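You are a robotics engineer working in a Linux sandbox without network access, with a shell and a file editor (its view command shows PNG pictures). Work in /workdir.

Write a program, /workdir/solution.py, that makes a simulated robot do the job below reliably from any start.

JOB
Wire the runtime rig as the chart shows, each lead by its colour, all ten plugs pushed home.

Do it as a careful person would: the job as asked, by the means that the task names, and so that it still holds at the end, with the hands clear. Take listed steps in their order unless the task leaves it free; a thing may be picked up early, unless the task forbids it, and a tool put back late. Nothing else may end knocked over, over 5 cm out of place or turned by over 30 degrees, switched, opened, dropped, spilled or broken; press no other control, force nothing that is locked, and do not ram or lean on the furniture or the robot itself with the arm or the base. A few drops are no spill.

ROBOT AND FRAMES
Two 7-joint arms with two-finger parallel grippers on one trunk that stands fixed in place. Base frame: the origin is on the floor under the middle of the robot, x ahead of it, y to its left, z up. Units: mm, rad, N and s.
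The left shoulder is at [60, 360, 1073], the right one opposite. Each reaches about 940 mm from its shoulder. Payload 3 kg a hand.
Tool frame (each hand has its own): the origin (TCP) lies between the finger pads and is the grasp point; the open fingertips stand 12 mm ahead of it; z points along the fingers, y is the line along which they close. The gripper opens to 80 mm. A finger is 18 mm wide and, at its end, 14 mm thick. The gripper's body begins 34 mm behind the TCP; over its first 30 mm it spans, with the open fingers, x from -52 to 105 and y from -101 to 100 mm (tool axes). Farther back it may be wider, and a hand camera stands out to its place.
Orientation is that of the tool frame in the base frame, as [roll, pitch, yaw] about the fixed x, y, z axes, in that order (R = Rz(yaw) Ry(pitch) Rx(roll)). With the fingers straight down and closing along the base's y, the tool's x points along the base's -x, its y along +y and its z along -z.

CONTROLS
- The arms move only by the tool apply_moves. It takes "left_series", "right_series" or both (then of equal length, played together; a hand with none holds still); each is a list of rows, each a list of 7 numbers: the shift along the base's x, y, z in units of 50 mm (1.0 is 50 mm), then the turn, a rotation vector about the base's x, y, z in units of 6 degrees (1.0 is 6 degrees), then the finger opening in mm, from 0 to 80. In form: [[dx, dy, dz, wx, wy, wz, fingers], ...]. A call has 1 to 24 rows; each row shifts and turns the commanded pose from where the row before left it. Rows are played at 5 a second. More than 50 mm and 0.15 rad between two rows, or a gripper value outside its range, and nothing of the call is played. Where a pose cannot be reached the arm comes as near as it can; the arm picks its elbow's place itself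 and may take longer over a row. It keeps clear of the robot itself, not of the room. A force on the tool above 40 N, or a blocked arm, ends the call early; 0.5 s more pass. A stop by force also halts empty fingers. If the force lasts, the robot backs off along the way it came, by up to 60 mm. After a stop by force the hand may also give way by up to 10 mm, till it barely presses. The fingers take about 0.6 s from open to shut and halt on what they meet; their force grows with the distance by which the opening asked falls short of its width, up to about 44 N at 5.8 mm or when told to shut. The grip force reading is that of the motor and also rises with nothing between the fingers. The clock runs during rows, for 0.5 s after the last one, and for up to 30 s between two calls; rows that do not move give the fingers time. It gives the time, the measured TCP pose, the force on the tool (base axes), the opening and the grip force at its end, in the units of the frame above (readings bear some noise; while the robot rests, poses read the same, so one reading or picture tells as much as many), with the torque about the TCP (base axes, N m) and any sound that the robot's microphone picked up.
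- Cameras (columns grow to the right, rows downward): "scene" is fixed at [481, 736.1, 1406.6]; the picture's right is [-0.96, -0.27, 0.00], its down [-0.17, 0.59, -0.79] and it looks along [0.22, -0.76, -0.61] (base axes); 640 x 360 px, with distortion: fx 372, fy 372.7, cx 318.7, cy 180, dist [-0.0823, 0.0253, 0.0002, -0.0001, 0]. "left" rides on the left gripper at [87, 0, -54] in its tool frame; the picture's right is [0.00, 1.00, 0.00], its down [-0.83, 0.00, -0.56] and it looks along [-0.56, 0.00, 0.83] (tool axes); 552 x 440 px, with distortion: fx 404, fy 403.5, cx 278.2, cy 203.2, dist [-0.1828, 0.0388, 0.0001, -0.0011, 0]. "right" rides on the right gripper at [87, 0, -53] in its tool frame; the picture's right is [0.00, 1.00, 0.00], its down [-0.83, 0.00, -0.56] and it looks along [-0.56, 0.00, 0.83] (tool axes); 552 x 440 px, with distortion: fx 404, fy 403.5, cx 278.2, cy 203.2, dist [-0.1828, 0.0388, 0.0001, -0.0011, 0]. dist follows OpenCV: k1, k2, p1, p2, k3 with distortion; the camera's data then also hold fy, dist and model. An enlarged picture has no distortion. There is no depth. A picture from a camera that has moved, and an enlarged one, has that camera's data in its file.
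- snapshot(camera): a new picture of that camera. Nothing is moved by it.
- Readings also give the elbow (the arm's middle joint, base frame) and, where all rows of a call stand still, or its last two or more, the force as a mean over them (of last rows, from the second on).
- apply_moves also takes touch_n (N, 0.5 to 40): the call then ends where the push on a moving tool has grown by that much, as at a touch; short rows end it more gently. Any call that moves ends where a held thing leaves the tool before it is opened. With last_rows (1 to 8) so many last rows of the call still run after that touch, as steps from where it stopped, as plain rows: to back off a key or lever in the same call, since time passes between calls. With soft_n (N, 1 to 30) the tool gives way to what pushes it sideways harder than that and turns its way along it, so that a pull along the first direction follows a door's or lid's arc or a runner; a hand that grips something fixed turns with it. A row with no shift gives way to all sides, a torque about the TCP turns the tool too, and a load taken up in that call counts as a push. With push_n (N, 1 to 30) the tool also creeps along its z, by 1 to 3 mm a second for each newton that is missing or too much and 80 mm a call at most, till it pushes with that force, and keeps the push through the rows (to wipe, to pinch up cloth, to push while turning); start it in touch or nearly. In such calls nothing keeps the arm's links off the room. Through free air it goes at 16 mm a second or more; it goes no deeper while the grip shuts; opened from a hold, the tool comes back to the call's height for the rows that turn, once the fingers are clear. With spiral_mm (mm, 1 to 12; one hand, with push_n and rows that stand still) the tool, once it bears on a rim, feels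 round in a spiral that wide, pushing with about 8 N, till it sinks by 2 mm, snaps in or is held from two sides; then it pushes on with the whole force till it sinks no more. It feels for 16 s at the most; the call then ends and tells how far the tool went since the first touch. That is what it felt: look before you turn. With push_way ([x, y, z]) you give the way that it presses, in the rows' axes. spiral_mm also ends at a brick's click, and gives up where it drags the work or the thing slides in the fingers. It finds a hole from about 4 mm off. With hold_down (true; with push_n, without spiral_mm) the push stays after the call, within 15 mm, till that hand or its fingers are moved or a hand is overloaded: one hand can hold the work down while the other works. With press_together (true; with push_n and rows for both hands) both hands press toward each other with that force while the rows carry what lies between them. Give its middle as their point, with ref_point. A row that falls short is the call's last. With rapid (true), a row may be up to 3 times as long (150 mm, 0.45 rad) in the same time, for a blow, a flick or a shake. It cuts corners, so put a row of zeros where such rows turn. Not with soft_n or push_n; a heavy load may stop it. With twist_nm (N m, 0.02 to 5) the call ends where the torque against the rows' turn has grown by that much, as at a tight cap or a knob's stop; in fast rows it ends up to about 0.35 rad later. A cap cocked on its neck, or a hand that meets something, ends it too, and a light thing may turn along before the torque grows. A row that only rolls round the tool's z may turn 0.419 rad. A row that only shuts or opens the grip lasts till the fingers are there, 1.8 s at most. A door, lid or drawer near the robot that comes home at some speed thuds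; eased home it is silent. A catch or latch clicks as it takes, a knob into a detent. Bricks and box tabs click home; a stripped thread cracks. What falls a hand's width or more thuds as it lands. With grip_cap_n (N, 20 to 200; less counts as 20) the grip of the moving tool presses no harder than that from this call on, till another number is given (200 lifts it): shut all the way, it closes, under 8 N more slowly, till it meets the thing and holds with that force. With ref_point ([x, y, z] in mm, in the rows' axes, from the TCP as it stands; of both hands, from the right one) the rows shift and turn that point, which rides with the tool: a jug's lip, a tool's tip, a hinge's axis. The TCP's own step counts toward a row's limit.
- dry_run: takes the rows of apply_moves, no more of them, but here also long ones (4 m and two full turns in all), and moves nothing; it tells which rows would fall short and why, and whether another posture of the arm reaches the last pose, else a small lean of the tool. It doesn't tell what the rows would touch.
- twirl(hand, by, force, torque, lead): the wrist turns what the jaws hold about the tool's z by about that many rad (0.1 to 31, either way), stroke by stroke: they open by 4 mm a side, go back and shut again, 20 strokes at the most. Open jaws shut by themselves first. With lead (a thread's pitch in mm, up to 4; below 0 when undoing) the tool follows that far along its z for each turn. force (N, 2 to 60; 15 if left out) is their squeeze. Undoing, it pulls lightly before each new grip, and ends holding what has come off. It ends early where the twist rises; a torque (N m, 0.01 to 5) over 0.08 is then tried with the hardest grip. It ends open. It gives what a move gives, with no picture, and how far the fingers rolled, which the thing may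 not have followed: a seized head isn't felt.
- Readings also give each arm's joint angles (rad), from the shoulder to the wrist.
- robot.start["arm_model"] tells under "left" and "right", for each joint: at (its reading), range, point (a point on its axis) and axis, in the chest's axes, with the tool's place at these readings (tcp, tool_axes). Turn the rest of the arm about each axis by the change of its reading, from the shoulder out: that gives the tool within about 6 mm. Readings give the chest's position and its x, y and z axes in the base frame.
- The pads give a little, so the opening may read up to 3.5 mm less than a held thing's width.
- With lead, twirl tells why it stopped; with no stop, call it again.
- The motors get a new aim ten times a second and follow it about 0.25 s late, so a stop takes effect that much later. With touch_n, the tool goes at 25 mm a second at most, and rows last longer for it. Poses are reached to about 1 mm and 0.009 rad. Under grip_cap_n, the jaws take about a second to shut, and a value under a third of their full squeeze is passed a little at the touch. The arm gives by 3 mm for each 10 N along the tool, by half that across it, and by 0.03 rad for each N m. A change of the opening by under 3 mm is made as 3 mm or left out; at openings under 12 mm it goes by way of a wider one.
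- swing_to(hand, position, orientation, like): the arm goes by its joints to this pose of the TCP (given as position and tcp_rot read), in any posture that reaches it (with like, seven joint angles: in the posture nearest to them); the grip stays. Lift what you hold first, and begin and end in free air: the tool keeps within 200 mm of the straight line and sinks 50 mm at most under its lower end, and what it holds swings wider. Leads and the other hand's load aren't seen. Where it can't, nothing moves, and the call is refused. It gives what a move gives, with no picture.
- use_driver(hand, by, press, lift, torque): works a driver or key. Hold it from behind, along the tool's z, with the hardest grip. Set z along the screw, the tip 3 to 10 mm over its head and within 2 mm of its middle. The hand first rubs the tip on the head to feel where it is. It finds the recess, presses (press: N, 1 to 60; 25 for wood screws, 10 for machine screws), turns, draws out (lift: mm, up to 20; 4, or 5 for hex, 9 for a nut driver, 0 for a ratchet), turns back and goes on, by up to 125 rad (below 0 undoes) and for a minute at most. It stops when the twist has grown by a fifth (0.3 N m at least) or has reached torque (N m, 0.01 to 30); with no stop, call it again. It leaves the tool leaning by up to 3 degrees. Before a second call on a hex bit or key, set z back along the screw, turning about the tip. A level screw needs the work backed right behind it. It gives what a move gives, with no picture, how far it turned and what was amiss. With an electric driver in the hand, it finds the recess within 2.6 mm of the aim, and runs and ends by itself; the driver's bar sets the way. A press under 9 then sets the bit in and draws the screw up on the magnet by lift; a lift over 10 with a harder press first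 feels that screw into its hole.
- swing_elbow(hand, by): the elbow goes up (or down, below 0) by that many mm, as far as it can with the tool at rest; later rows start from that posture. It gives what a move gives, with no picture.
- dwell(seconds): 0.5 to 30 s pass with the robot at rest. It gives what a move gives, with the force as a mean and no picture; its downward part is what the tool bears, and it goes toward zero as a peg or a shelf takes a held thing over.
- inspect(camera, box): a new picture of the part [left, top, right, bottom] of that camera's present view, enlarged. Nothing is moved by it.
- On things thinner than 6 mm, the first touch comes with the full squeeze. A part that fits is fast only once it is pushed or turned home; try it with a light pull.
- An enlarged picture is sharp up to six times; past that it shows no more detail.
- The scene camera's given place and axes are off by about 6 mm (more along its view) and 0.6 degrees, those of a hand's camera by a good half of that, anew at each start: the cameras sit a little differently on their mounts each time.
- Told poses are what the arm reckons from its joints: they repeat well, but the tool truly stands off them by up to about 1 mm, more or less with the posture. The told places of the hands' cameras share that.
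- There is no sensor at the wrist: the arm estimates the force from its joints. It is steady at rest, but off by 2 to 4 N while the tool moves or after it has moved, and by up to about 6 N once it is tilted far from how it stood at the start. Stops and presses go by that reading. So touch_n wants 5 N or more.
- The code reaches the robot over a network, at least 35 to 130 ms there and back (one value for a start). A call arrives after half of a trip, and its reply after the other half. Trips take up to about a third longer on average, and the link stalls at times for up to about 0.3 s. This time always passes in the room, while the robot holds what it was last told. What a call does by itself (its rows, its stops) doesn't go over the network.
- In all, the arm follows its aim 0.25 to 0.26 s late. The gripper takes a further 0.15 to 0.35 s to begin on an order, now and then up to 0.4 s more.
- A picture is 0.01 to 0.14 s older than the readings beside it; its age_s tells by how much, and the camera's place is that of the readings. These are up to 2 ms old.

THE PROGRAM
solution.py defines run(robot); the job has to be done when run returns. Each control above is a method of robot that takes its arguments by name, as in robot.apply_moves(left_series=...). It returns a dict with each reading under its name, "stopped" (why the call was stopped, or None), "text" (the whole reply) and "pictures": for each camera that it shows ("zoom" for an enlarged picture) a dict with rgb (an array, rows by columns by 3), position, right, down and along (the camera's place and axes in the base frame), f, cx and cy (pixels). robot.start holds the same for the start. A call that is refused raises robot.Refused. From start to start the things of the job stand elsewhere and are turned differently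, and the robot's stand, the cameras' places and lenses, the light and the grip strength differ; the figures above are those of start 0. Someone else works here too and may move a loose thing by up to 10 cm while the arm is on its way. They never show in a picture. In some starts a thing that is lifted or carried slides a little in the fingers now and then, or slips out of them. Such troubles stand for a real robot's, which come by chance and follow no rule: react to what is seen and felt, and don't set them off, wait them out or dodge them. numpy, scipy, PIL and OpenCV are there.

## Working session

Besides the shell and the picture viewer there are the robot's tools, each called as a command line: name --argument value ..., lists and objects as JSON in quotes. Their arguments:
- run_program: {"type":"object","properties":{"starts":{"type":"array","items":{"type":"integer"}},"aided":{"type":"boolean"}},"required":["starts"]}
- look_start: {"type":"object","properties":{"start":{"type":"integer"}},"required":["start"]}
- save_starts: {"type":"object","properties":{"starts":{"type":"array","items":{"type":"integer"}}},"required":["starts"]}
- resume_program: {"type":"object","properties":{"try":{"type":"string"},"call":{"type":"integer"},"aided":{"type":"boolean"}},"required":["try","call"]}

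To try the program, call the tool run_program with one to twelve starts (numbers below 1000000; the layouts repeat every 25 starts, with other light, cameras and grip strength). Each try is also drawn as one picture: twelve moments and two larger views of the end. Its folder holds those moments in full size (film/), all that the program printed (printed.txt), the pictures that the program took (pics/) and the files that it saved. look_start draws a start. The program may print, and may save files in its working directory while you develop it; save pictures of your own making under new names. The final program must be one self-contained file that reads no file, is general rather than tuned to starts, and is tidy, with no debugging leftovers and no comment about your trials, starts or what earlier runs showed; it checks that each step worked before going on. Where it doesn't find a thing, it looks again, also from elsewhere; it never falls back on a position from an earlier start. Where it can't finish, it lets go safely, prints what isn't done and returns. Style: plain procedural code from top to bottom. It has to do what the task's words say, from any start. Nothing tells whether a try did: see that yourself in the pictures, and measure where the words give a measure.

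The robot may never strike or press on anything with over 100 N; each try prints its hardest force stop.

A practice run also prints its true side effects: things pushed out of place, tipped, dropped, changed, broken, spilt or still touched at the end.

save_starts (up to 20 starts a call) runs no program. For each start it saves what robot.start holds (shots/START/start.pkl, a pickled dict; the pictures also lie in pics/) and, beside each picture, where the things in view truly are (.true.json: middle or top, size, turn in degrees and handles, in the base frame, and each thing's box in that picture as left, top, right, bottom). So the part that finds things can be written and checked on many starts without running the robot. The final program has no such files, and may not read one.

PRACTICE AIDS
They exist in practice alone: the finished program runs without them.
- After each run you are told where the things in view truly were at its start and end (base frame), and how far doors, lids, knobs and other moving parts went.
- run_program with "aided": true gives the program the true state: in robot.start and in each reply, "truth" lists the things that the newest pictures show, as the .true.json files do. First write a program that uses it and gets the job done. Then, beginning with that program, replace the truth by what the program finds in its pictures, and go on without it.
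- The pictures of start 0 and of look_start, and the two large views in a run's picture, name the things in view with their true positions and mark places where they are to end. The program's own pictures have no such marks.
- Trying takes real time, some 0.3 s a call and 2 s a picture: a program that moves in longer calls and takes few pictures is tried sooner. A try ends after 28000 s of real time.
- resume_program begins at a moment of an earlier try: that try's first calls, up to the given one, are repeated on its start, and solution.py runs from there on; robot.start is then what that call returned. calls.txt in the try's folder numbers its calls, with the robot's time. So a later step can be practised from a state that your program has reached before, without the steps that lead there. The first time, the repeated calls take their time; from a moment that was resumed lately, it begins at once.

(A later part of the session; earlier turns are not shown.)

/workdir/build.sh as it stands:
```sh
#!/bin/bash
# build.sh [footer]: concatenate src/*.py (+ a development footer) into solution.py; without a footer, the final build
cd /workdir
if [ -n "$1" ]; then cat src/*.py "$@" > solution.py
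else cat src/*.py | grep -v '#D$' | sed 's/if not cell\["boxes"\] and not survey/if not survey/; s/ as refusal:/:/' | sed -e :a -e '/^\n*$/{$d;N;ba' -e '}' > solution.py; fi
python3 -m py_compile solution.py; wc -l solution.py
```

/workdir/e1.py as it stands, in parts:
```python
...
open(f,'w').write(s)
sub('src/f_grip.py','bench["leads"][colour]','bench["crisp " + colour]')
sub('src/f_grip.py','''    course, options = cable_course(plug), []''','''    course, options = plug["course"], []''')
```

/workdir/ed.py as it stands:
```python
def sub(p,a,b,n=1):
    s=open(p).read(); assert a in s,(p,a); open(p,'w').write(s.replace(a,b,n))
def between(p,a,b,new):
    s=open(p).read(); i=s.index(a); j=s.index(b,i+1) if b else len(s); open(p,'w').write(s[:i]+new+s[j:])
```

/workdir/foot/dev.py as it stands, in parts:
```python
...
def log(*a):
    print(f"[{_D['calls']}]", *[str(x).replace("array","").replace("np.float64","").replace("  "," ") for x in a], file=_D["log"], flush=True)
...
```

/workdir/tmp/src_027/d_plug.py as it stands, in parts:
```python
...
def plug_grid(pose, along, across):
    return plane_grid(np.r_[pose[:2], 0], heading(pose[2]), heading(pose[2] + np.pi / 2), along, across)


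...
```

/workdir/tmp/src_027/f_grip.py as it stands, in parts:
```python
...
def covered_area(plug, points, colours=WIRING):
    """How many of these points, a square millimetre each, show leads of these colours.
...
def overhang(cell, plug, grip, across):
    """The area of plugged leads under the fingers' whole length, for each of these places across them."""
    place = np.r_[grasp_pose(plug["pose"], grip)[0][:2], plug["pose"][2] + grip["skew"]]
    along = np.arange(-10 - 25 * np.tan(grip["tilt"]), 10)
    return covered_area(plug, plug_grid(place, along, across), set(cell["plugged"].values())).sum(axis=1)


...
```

View /workdir/tmp/a.png

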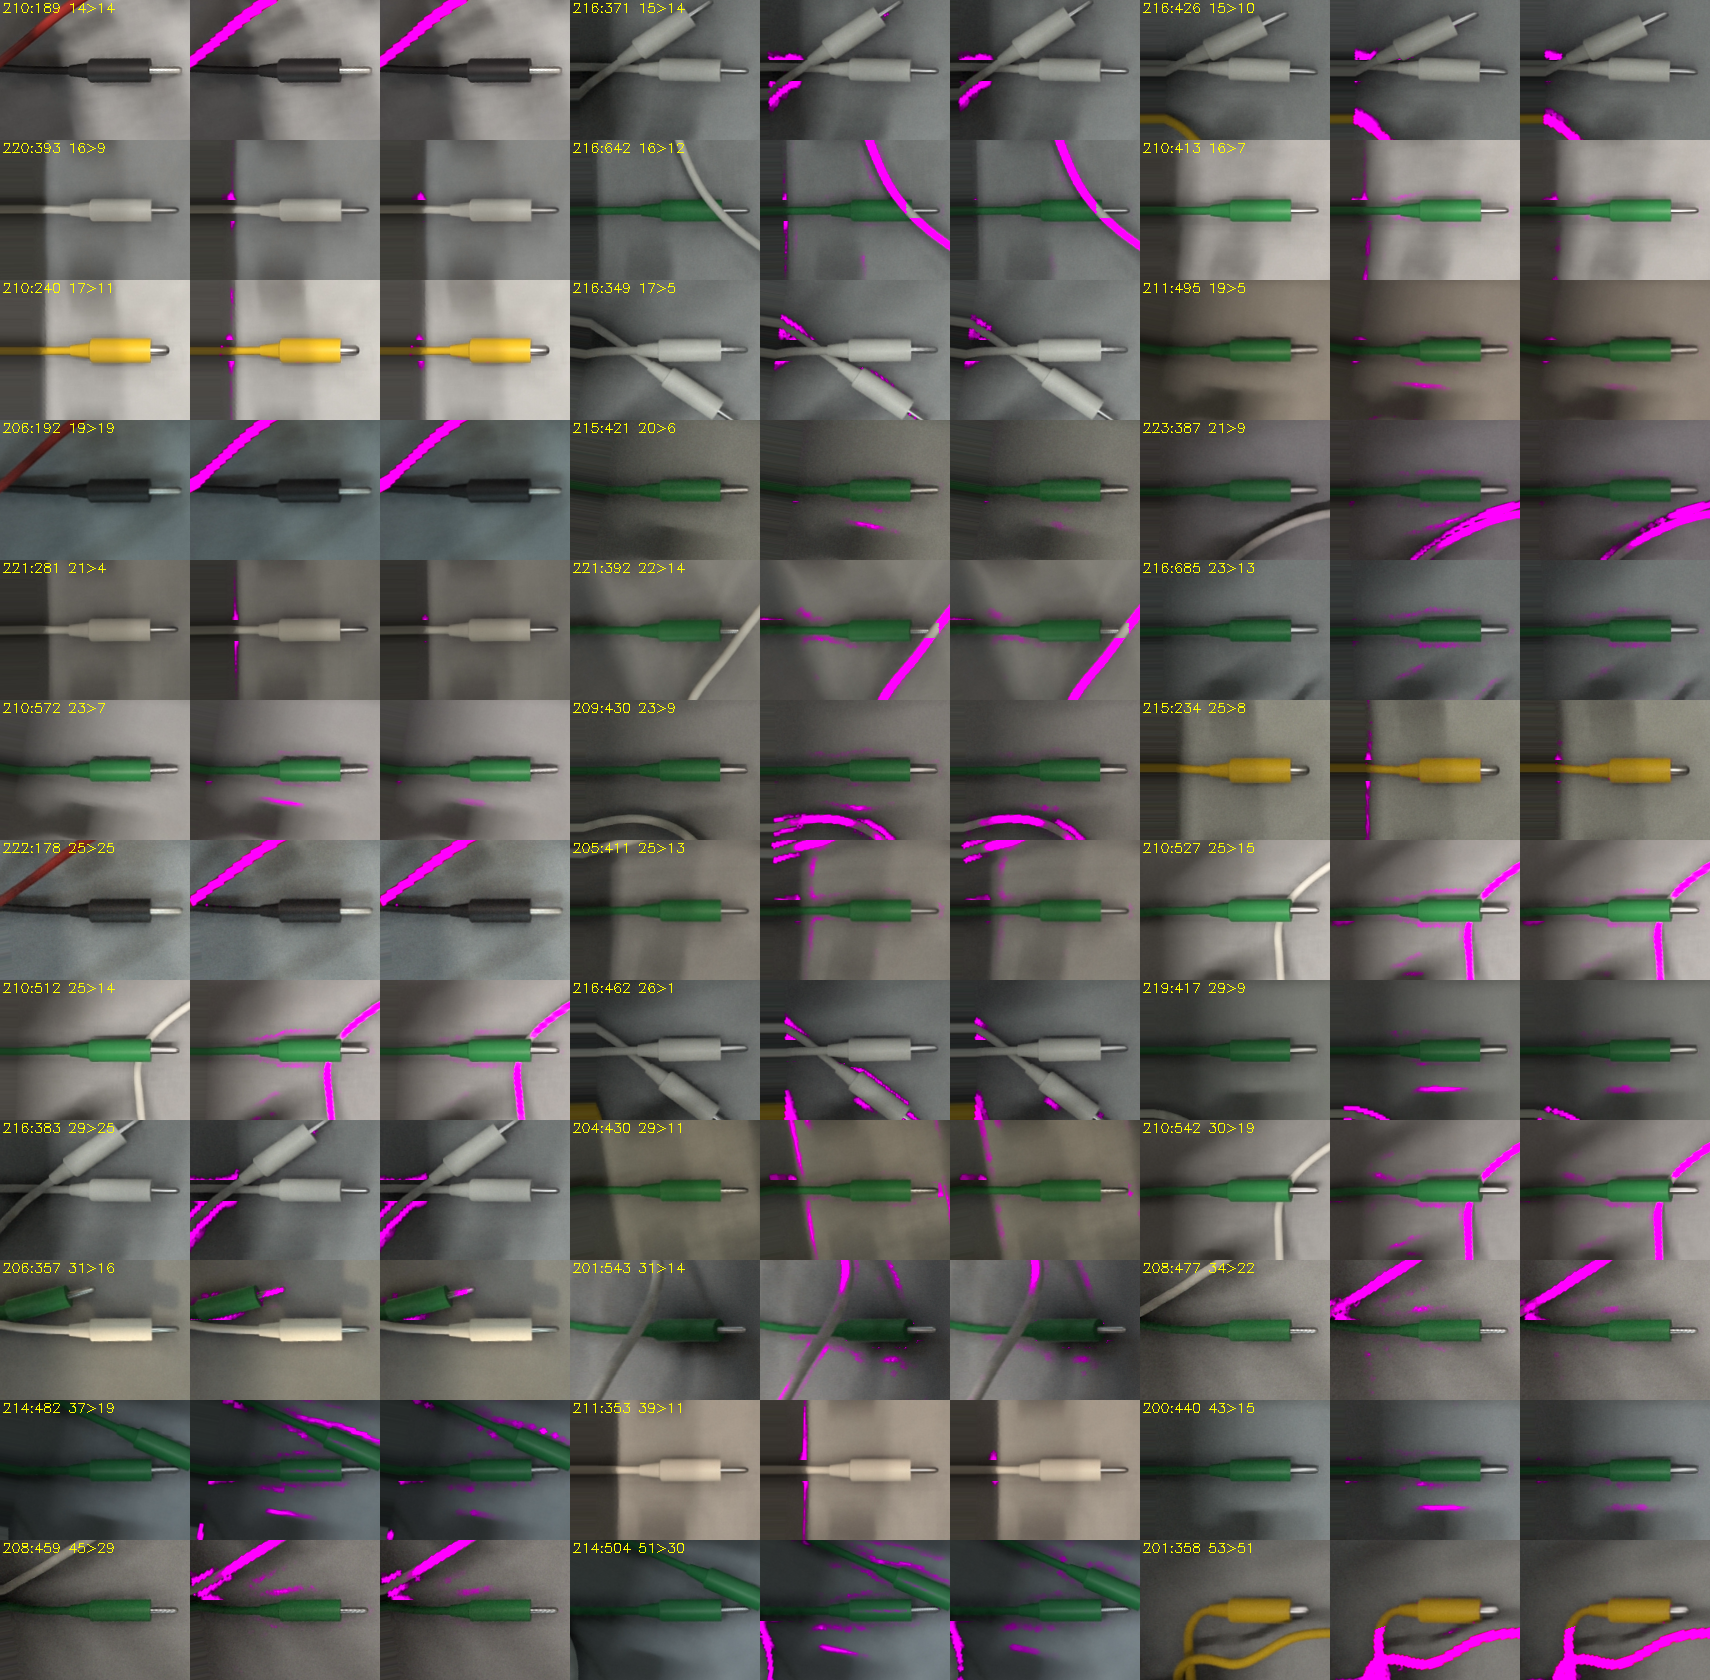

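```bash
cd /workdir; python3 - <<'EOF'
from ed import *
sub('src/f_grip.py','''    return covered_area(plug, plug_grid(place, along, across), set(cell["plugged"].values())).sum(axis=1)
''','''    area = covered_area(plug, plug_grid(place, along, across), set(cell["plugged"].values()))
    return cv2.morphologyEx(area, cv2.MORPH_OPEN, cv2.getStructuringElement(cv2.MORPH_CROSS, (3, 3))).sum(axis=1)
''')
sub('src/f_grip.py','''"""The area of plugged leads under the fingers' whole length, for each of these places across them."""''',
'''"""The area of plugged leads under the fingers' whole length, for each of these places across them.

    Lines thinner than a cable do not count: they are the edges of shadows.
    """''')
EOF
python3 - <<'EOF'
import glob,re,numpy as np
for f in sorted(glob.glob('/workdir/runs/02[47]*/log.txt')):
    L=open(f).read().split('\n')
    c=[l for l in L if 'calibrated' in l][0]
    P={n:np.array(re.search(r"'%s': \(\[([^\]]*)\]"%n,c)[1].replace(',',' ').split(),float) for n in('supply','driver','sphere','logger')}
    out=[]
    for n in P:
        l=[l for l in L if 'lettering '+n in l][-1]; e=np.array(re.search(r"\[([^\]]*)\] 0",l[6:])[1].split(),float)
        out.append(f"{n[:3]} {P[n][0]:.0f} {P[n][2]:5.1f} -> {e[0]-P[n][0]:5.1f} {e[1]-P[n][1]:5.1f} {e[2]:5.1f}")
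    print(f.split('/')[-2][-3:],' | '.join(out))
EOF
grep -n "" runs/027_start220/log.txt | sed -n '/OUT -/,$p' | head -90 | cut -c1-150
```

```text
200 sup 767  11.0 ->   0.3  -0.2  11.2 | dri 775   1.0 ->  17.1   3.4   0.1 | sph 786   1.4 ->   6.1   3.1   0.1 | log 766  -8.1 ->  26.2  -4.5   0.3
201 sup 728   4.3 ->   0.2   0.0   4.5 | dri 735  -1.9 ->   0.2  -5.4   4.6 | sph 738   0.0 -> -16.0   0.9   2.9 | log 712   2.1 ->  24.8   6.8  -3.0
202 sup 774   8.4 ->  -0.4   0.3   8.5 | dri 790  -0.1 ->   1.4   0.6  -0.0 | sph 790  -0.1 ->   1.5   0.0  -0.1 | log 790  -0.0 ->   0.6   0.4   0.0
203 sup 690  -0.0 ->  -0.1   1.0   0.1 | dri 690  -0.1 ->   1.1   0.3   0.1 | sph 653  -1.6 ->  38.2  -2.4   0.2 | log 653   0.1 ->  31.3  -9.4   7.3
204 sup 789   0.0 ->   0.6   1.4  -0.0 | dri 763   0.7 ->  27.9   2.0   0.1 | sph 789  -0.1 ->  -0.5   5.8  -1.8 | log 789   0.0 ->   1.2   0.5  -0.3
205 sup 730   5.8 ->   0.6   0.8   6.0 | dri 726   0.4 ->  14.7   1.4   0.0 | sph 739   0.0 ->   1.3   0.5   0.1 | log 739   0.0 ->   1.3   0.6  -0.4
206 sup 791  -0.2 ->  -0.3   0.0  -0.1 | dri 791  -0.2 ->   1.1  -0.3   0.2 | sph 790  -0.1 ->   1.2   1.7   0.1 | log 786   0.1 ->   4.2  -2.2   1.5
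207 sup 789   0.1 ->   0.9   0.3   0.1 | dri 790   0.3 ->   2.1   0.5   0.1 | sph 770  -2.8 ->  21.7  -4.3   0.2 | log 791   0.1 ->   1.1   0.5   0.2
208 sup 690  -0.1 ->  -0.5   0.5  -0.1 | dri 684   0.7 ->   6.6   2.2   0.1 | sph 690   0.1 ->   1.7   0.9  -0.3 | log 690  -0.0 ->   1.3   1.1   0.0
209 sup 777  16.3 ->   0.6   0.3  16.4 | dri 774   1.9 ->  16.8   4.4   0.1 | sph 789   0.1 ->   2.0   0.3   0.2 | log 790   0.1 ->   1.3   1.0   0.0
210 sup 691  -0.1 ->  -0.2   0.4  -0.0 | dri 663   0.9 ->  29.0   2.1  -0.0 | sph 690  -0.2 ->   1.1   0.0  -0.1 | log 689  -0.2 ->   1.0   0.5  -0.6
211 sup 772  -0.3 ->   0.2   2.1  -0.4 | dri 791   0.3 ->   0.4   1.4   0.4 | sph 790  -0.3 ->   0.8   2.4  -0.5 | log 755   1.1 ->  36.3   3.3  -0.2
212 sup 734  -0.7 ->   0.8   0.2  -0.7 | dri 741   0.1 ->   1.4   1.0   0.3 | sph 741   0.0 ->   1.1   1.0  -0.2 | log 741   0.0 ->  -0.1   0.9   0.1
213 sup 740  -0.0 ->   0.2  -0.5   0.1 | dri 741   0.1 ->   0.8   0.8  -0.2 | sph 741  -0.1 ->   0.7   0.4   0.1 | log 741  -0.1 ->   1.5   2.3   0.1
214 sup 761   3.1 ->   0.2   0.3   3.3 | dri 773   1.1 ->  19.3   3.2   0.2 | sph 791   0.1 ->   1.1   0.7   0.1 | log 791  -0.1 ->   1.5   1.9  -0.5
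215 sup 790  -0.0 ->   0.9   0.7   0.1 | dri 790   0.1 ->   1.3   1.2  -0.1 | sph 790   0.1 ->   1.1   1.0  -0.2 | log 790   0.0 ->   0.6   0.5   0.0
216 sup 777  16.9 ->  -0.1   1.2  17.2 | dri 790  -0.0 ->  -0.2   1.2   0.0 | sph 789  -0.4 ->   2.4   1.4  -0.0 | log 767  -5.5 ->  23.3  -7.6  -0.3
217 sup 728   1.0 ->   1.0  -0.5   1.6 | dri 725   0.9 ->  17.4   3.5   0.1 | sph 741  -0.0 ->   1.2   0.3   0.1 | log 741  -0.0 ->   0.7   1.3  -0.5
218 sup 785   3.5 ->   0.1   0.4   3.8 | dri 790  -0.1 ->   1.5   0.0  -0.2 | sph 790  -0.2 ->   1.4  -0.1   0.1 | log 790  -0.1 ->   1.6   0.2   0.3
219 sup 690  -0.1 ->  -0.4  -0.2  -0.0 | dri 690  -0.0 ->   1.0   0.6   0.3 | sph 690   0.1 ->   1.6   0.1   0.4 | log 655  -0.9 ->  36.5  -0.5   0.0
220 sup 716   1.4 ->  26.7   0.8   0.0 | dri 740   0.1 ->   1.6   0.3   0.1 | sph 740  -0.1 ->   1.7  -0.8   0.4 | log 740  -0.0 ->   1.4   1.2  -0.3
221 sup 742  -0.2 ->   0.1  -0.7  -0.1 | dri 741  -0.1 ->   1.8   0.1  -0.1 | sph 740  -0.3 ->   0.4   0.6  -0.0 | log 708   0.3 ->  33.1   2.7  -0.2
222 sup 787   2.8 ->   0.2   0.9   2.9 | dri 789  -0.1 ->   1.6   0.1  -0.1 | sph 789  -0.1 ->   1.0   1.1  -0.0 | log 784   4.4 ->   6.2   7.5   0.1
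223 sup 774  -1.2 ->   1.0  -1.1  -1.0 | dri 789   0.1 ->   1.1   0.2   0.0 | sph 789  -0.2 ->   1.3  -0.3  -0.0 | log 762  -5.5 ->  28.2  -7.1   0.1
85:[160] plan black ('supply', 'OUT -') 0.0 [[673.6, 15.5, -57.6, 70.4]] {'tilt': 0.77, 'back': 23.0, 'skew': 0.56, 'opening': 31.9, 'cost': 6.48, 'ro
86:[160] plan black ('driver', 'IN -') 9.9 [[620.8, 5.2, -60.4, 65.5]] None
87:[163] close [[671.5, 16.6, -52.7, 73.8]] true []
88:[163] replan {'tilt': 0.77, 'back': 23.0, 'skew': 0.35, 'opening': 31.82, 'cost': 4.57, 'roll': 0.0, 'hand': 'left'}
89:[168] down [-0.3 0.1 0.5] [-0.4, 2.4, 0.4] False
90:[170] shut 11.2 [0.2, 1.7, 0.9] 0.2
91:[173] foreign 0.0 [np.int32(3)]
92:[178] foreign 0.0 []
93:[179] shoulder [ 25.7  0.9 -10.1] true []
94:[179] socket ('supply', 'OUT -') [715. 216.6 782. ] [715.8 188.7  1.7] [] force [0.7, 1.4, -0.2]
95:[182]   push -3.1 F -0.8 [ 0.8 -0.7 0.8] [-3.1 0.2 -0.3] False False 0
96:[183]   push -0.6 F -0.5 [ 0.5 1.7 -0.7] [-0.6 0.5 -0.4] False False 0
97:[184]   push -0.6 F 5.6 [-5.7 2.6 0.7] [-0.6 0.5 -0.3] False False 0
98:[185]   push -0.6 F 9.0 [-9.1 4.2 1.5] [-0.6 0.4 -0.2] False False 0
99:[185] RIM 0 0
100:[189]   push -3.8 F 2.5 [-2.5 1.5 -1.4] [-3.8 -0.5 -3.1] False False 0
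101:[190]   push -1.7 F 1.7 [-1.7 -0.2 0.1] [-1.7 -0. -3.1] False False 0
102:[191]   push -0.8 F 2.8 [-2.8 1.3 0.5] [-0.8 -0.1 -3.1] False False 0
103:[192]   push -0.8 F 9.0 [-9.1 1.8 1.3] [-0.8 -0.1 -3. ] False False 0
104:[192] RIM 0 -3
105:[196]   push -3.2 F 2.2 [-2.2 -0.1 1.4] [-3.2 -0.6 2.1] False False 0
106:[197]   push -1.5 F 1.5 [-1.5 0.1 2.3] [-1.5 0.4 2.1] False False 0
107:[198]   push 0.7 F 0.2 [-0.2 -0.9 0.6] [0.7 0.1 2.8] False False 0
108:[199]   push 2.0 F 2.1 [-2. -2.5 -0.4] [2. 0.3 2.3] False False 0
109:[200]   push 2.2 F 6.1 [-6. -2.  1.9] [2.2 0.2 2.3] False False 0
110:[201]   push 3.3 F 10.3 [-10.3 -0.2  2.1] [ 3.3 -0.  2.1] False False 0
111:[202]   push 3.9 F 13.4 [-13.4  0.5  0. ] [3.9 0.3 1.7] False False 0
112:[203]   push 4.5 F 16.2 [-16.3  1.6  1.3] [4.5 0.1 1.6] False False 0
113:[204]   push 4.5 F 20.1 [-20.2  1.9  2. ] [4.5 0.1 1.6] False False 1
114:[205]   push 4.5 F 25.5 [-25.6  2.8  0.7] [4.5 0.1 1.6] False False 2
115:[206]   push 4.6 F 28.8 [-29.  6.4  3.8] [ 4.6 -0.1 1.6] False False 3
116:[207]   push 7.9 F 21.3 [-21.4  3.4  3.1] [ 7.9 0.2 -0.6] False False 3
117:[208]   push 7.9 F 24.3 [-24.4  4.2  2.4] [ 7.9 0.2 -0.6] False False 4
118:[209]   push 7.9 F 26.7 [-26.8  1.8  4.2] [ 7.9 0.3 -0.6] False False 5
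119:[210]   push 8.0 F 26.3 [-26.3 -0.5  1.6] [ 8.  0.3 -0.6] False False 6
120:[211]   push 10.4 F 22.9 [-23.  1.4 -3.4] [10.3 2.3 -0.8] False False 6
121:[212]   push 11.9 F 21.7 [-21.8  2.8 -4.6] [11.8 3.4 -0.9] False False 6
122:[213]   push 16.9 F 13.0 [-13.1  2.5 -8.7] [16.8 3.9 -0.7] False False 6
123:[214]   push 18.3 F 13.0 [-13.1  2.1 -9.6] [18.2 4. -0.7] False False 6
124:[215]   push 20.0 F 16.0 [-16.  0.9 -7.3] [19.9 4.1 -0.9] False False 6
125:[216]   push 23.6 F 11.9 [-11.9  0.2 -10.4] [23.5 3.4 -0.8] False False 6
126:[217]   push 23.9 F 15.2 [-15.2  0.1 -9.8] [23.8 3.9 -0.5] False False 6
127:[218]   push 27.2 F 11.5 [-11.5 -0.1 -10.2] [27.1 3.3 -0.9] False False 6
128:[219]   push 29.0 F 13.0 [-13.1  2.6 -10.1] [28.9 3.6 -0.4] False False 6
129:[220]   push 30.3 F 14.9 [-15.  2.1 -8.6] [30.2 3.5 -0.6] False False 6
130:[221]   push 32.7 F 13.7 [-13.7  0.9 -7. ] [32.6 3.9 -0.5] False False 6
131:[222]   push 34.6 F 14.7 [-14.8  2.1 -9.6] [34.5 4. -0.3] False False 6
132:[223]   push 34.9 F 18.6 [-18.7  2. -10.4] [34.8 3.7 -0.6] False False 6
133:[224]   push 35.4 F 23.2 [-23.3  3.5 -7.8] [35.3 2.8 -0.8] False False 7
134:[225]   push 35.7 F 22.6 [-22.7  1.9 -10.1] [35.7 1. -0.8] False False 8
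135:[226]   push 36.5 F 23.8 [-24.  6.9 -7.4] [36.5 0.2 -0.9] False False 8
136:[227]   push 36.5 F 24.8 [-25.  6.9 -3.6] [36.5 0.2 -0.9] False False 9
137:[228]   push 36.7 F 29.9 [-30.1  6.7  3.4] [36.7 0.2 -1.1] False False 10
138:[229]   push 37.0 F 28.6 [-28.6  0.8  3.8] [37.  0.6 -1.1] False False 11
139:[230]   push 37.0 F 27.5 [-27.4 -3.6 -1.4] [37.  0.6 -1.1] False False 12
140:[231]   push 37.0 F 30.4 [-30.3 -3.  -6.9] [37.  0.6 -1.1] False False 13
141:[232]   push 37.0 F 32.8 [-32.9  2.7 -8.2] [37.  0.6 -1.1] False False 14
142:[233]   push 37.0 F 35.4 [-35.6  4.8 -2.9] [37.  0.6 -1.1] False False 15
143:[234]   push 37.1 F 32.5 [-32.6  1.7  2.7] [37.1 0.6 -1.2] False False 16
144:[235]   push 37.2 F 29.5 [-29.4 -3.8  1.3] [37.2 0.8 -1.2] False False 17
145:[236]   push 37.2 F 31.4 [-31.2 -7.  -7. ] [37.2 0.8 -1.2] False False 18
146:[237]   push 37.2 F 31.7 [-31.6 -3.8 -11.2] [37.2 0.8 -1.2] False False 19
147:[238]   push 37.3 F 34.7 [-34.8  1.9 -9.3] [37.3 0.8 -1.2] False False 20
148:[239]   push 37.3 F 34.7 [-34.9  4.6 -2.9] [37.3 0.8 -1.2] False False 21
149:[240]   push 37.4 F 32.4 [-32.4 -1.  0.8] [37.4 0.8 -1.3] False False 22
150:[241]   push 37.4 F 30.7 [-30.6 -5.3 -2.3] [37.4 0.9 -1.3] False False 23
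151:[242]   push 37.4 F 30.4 [-30.2 -7.9 -9.2] [37.4 0.9 -1.3] False False 24
152:[243]   push 37.5 F 33.5 [-33.4 -2.5 -13. ] [37.5 0.9 -1.2] False False 25
153:[245] left [1.2, 3.1, -1.3]
154:[247] lettering supply [743. 188.8  0. ] 0.86 []
155:[247] seated ('supply', 'OUT +') 0.78 1.5 -0.1
156:[247] seated ('supply', 'OUT -') 0.94 8.8 0.1
157:[247] PRESS ('supply', 'OUT -')
158:[250] seated ('supply', 'OUT -') 0.93 8.5 0.1
159:[253] boot 5.1 [0.6, 3.1, 0.6]
160:[254]   push 0.4 F 4.5 [-4.5 0.5 0.5] [ 0.4 -0.1 0. ] False False 0
161:[255]   push 1.1 F 7.5 [-7.5 -0.6 -0.9] [ 1.1 -0.6 0. ] False False 0
162:[256]   push 2.0 F 10.9 [-10.9 -1.4 -0.7] [ 2. -0.7 -0.2] False False 0
163:[257]   push 2.8 F 12.7 [-12.7 -0.9  0.2] [ 2.8 -1. -0.4] False False 0
164:[258]   push 3.6 F 15.9 [-15.9 -0.2  0. ] [ 3.6 -1.3 -0.3] False False 0
165:[259]   push 5.9 F 14.5 [-14.5  0.2 -0.1] [ 5.9 -1.4 -0.4] True False 0
166:[261] PLUGGED black ('supply', 'OUT -') 294.2
167:[261] -- checkpoint
168:[265] seek black 5 [[615.0, 76.1, -62.8, 80.0]] true []
169:[265] plan black ('driver', 'IN -') 0.0 [[615.0, 76.1, -62.8, 80.0]] {'tilt': 0.77, 'back': 23.0, 'skew': 0.35, 'opening': 31.82, 'cost': 53.92, '
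170:[265] DRAG black [[615.0, 76.1, -62.8, 80.0]] {'tilt': 0.38, 'back': 92.0, 'skew': 0.0, 'opening': 24.5, 'cost': 7.5, 'pull': [-90.0, 54.0], 'hand
171:[270] down [-0.3 -0.3 -0.5] [-0.1, -0.3, 0.1] False
172:[272] shut 2.7 [0.0, 0.2, -0.2] -0.3
173:[273] dragged [-90.2 55.2  4.1] False
174:[276] MISS
```

```bash
cd /workdir; cp -r src tmp/src_028; ./build.sh foot/dev.py; tail -1 solution.py
```

```text
1777 solution.py
RESUME = None
```

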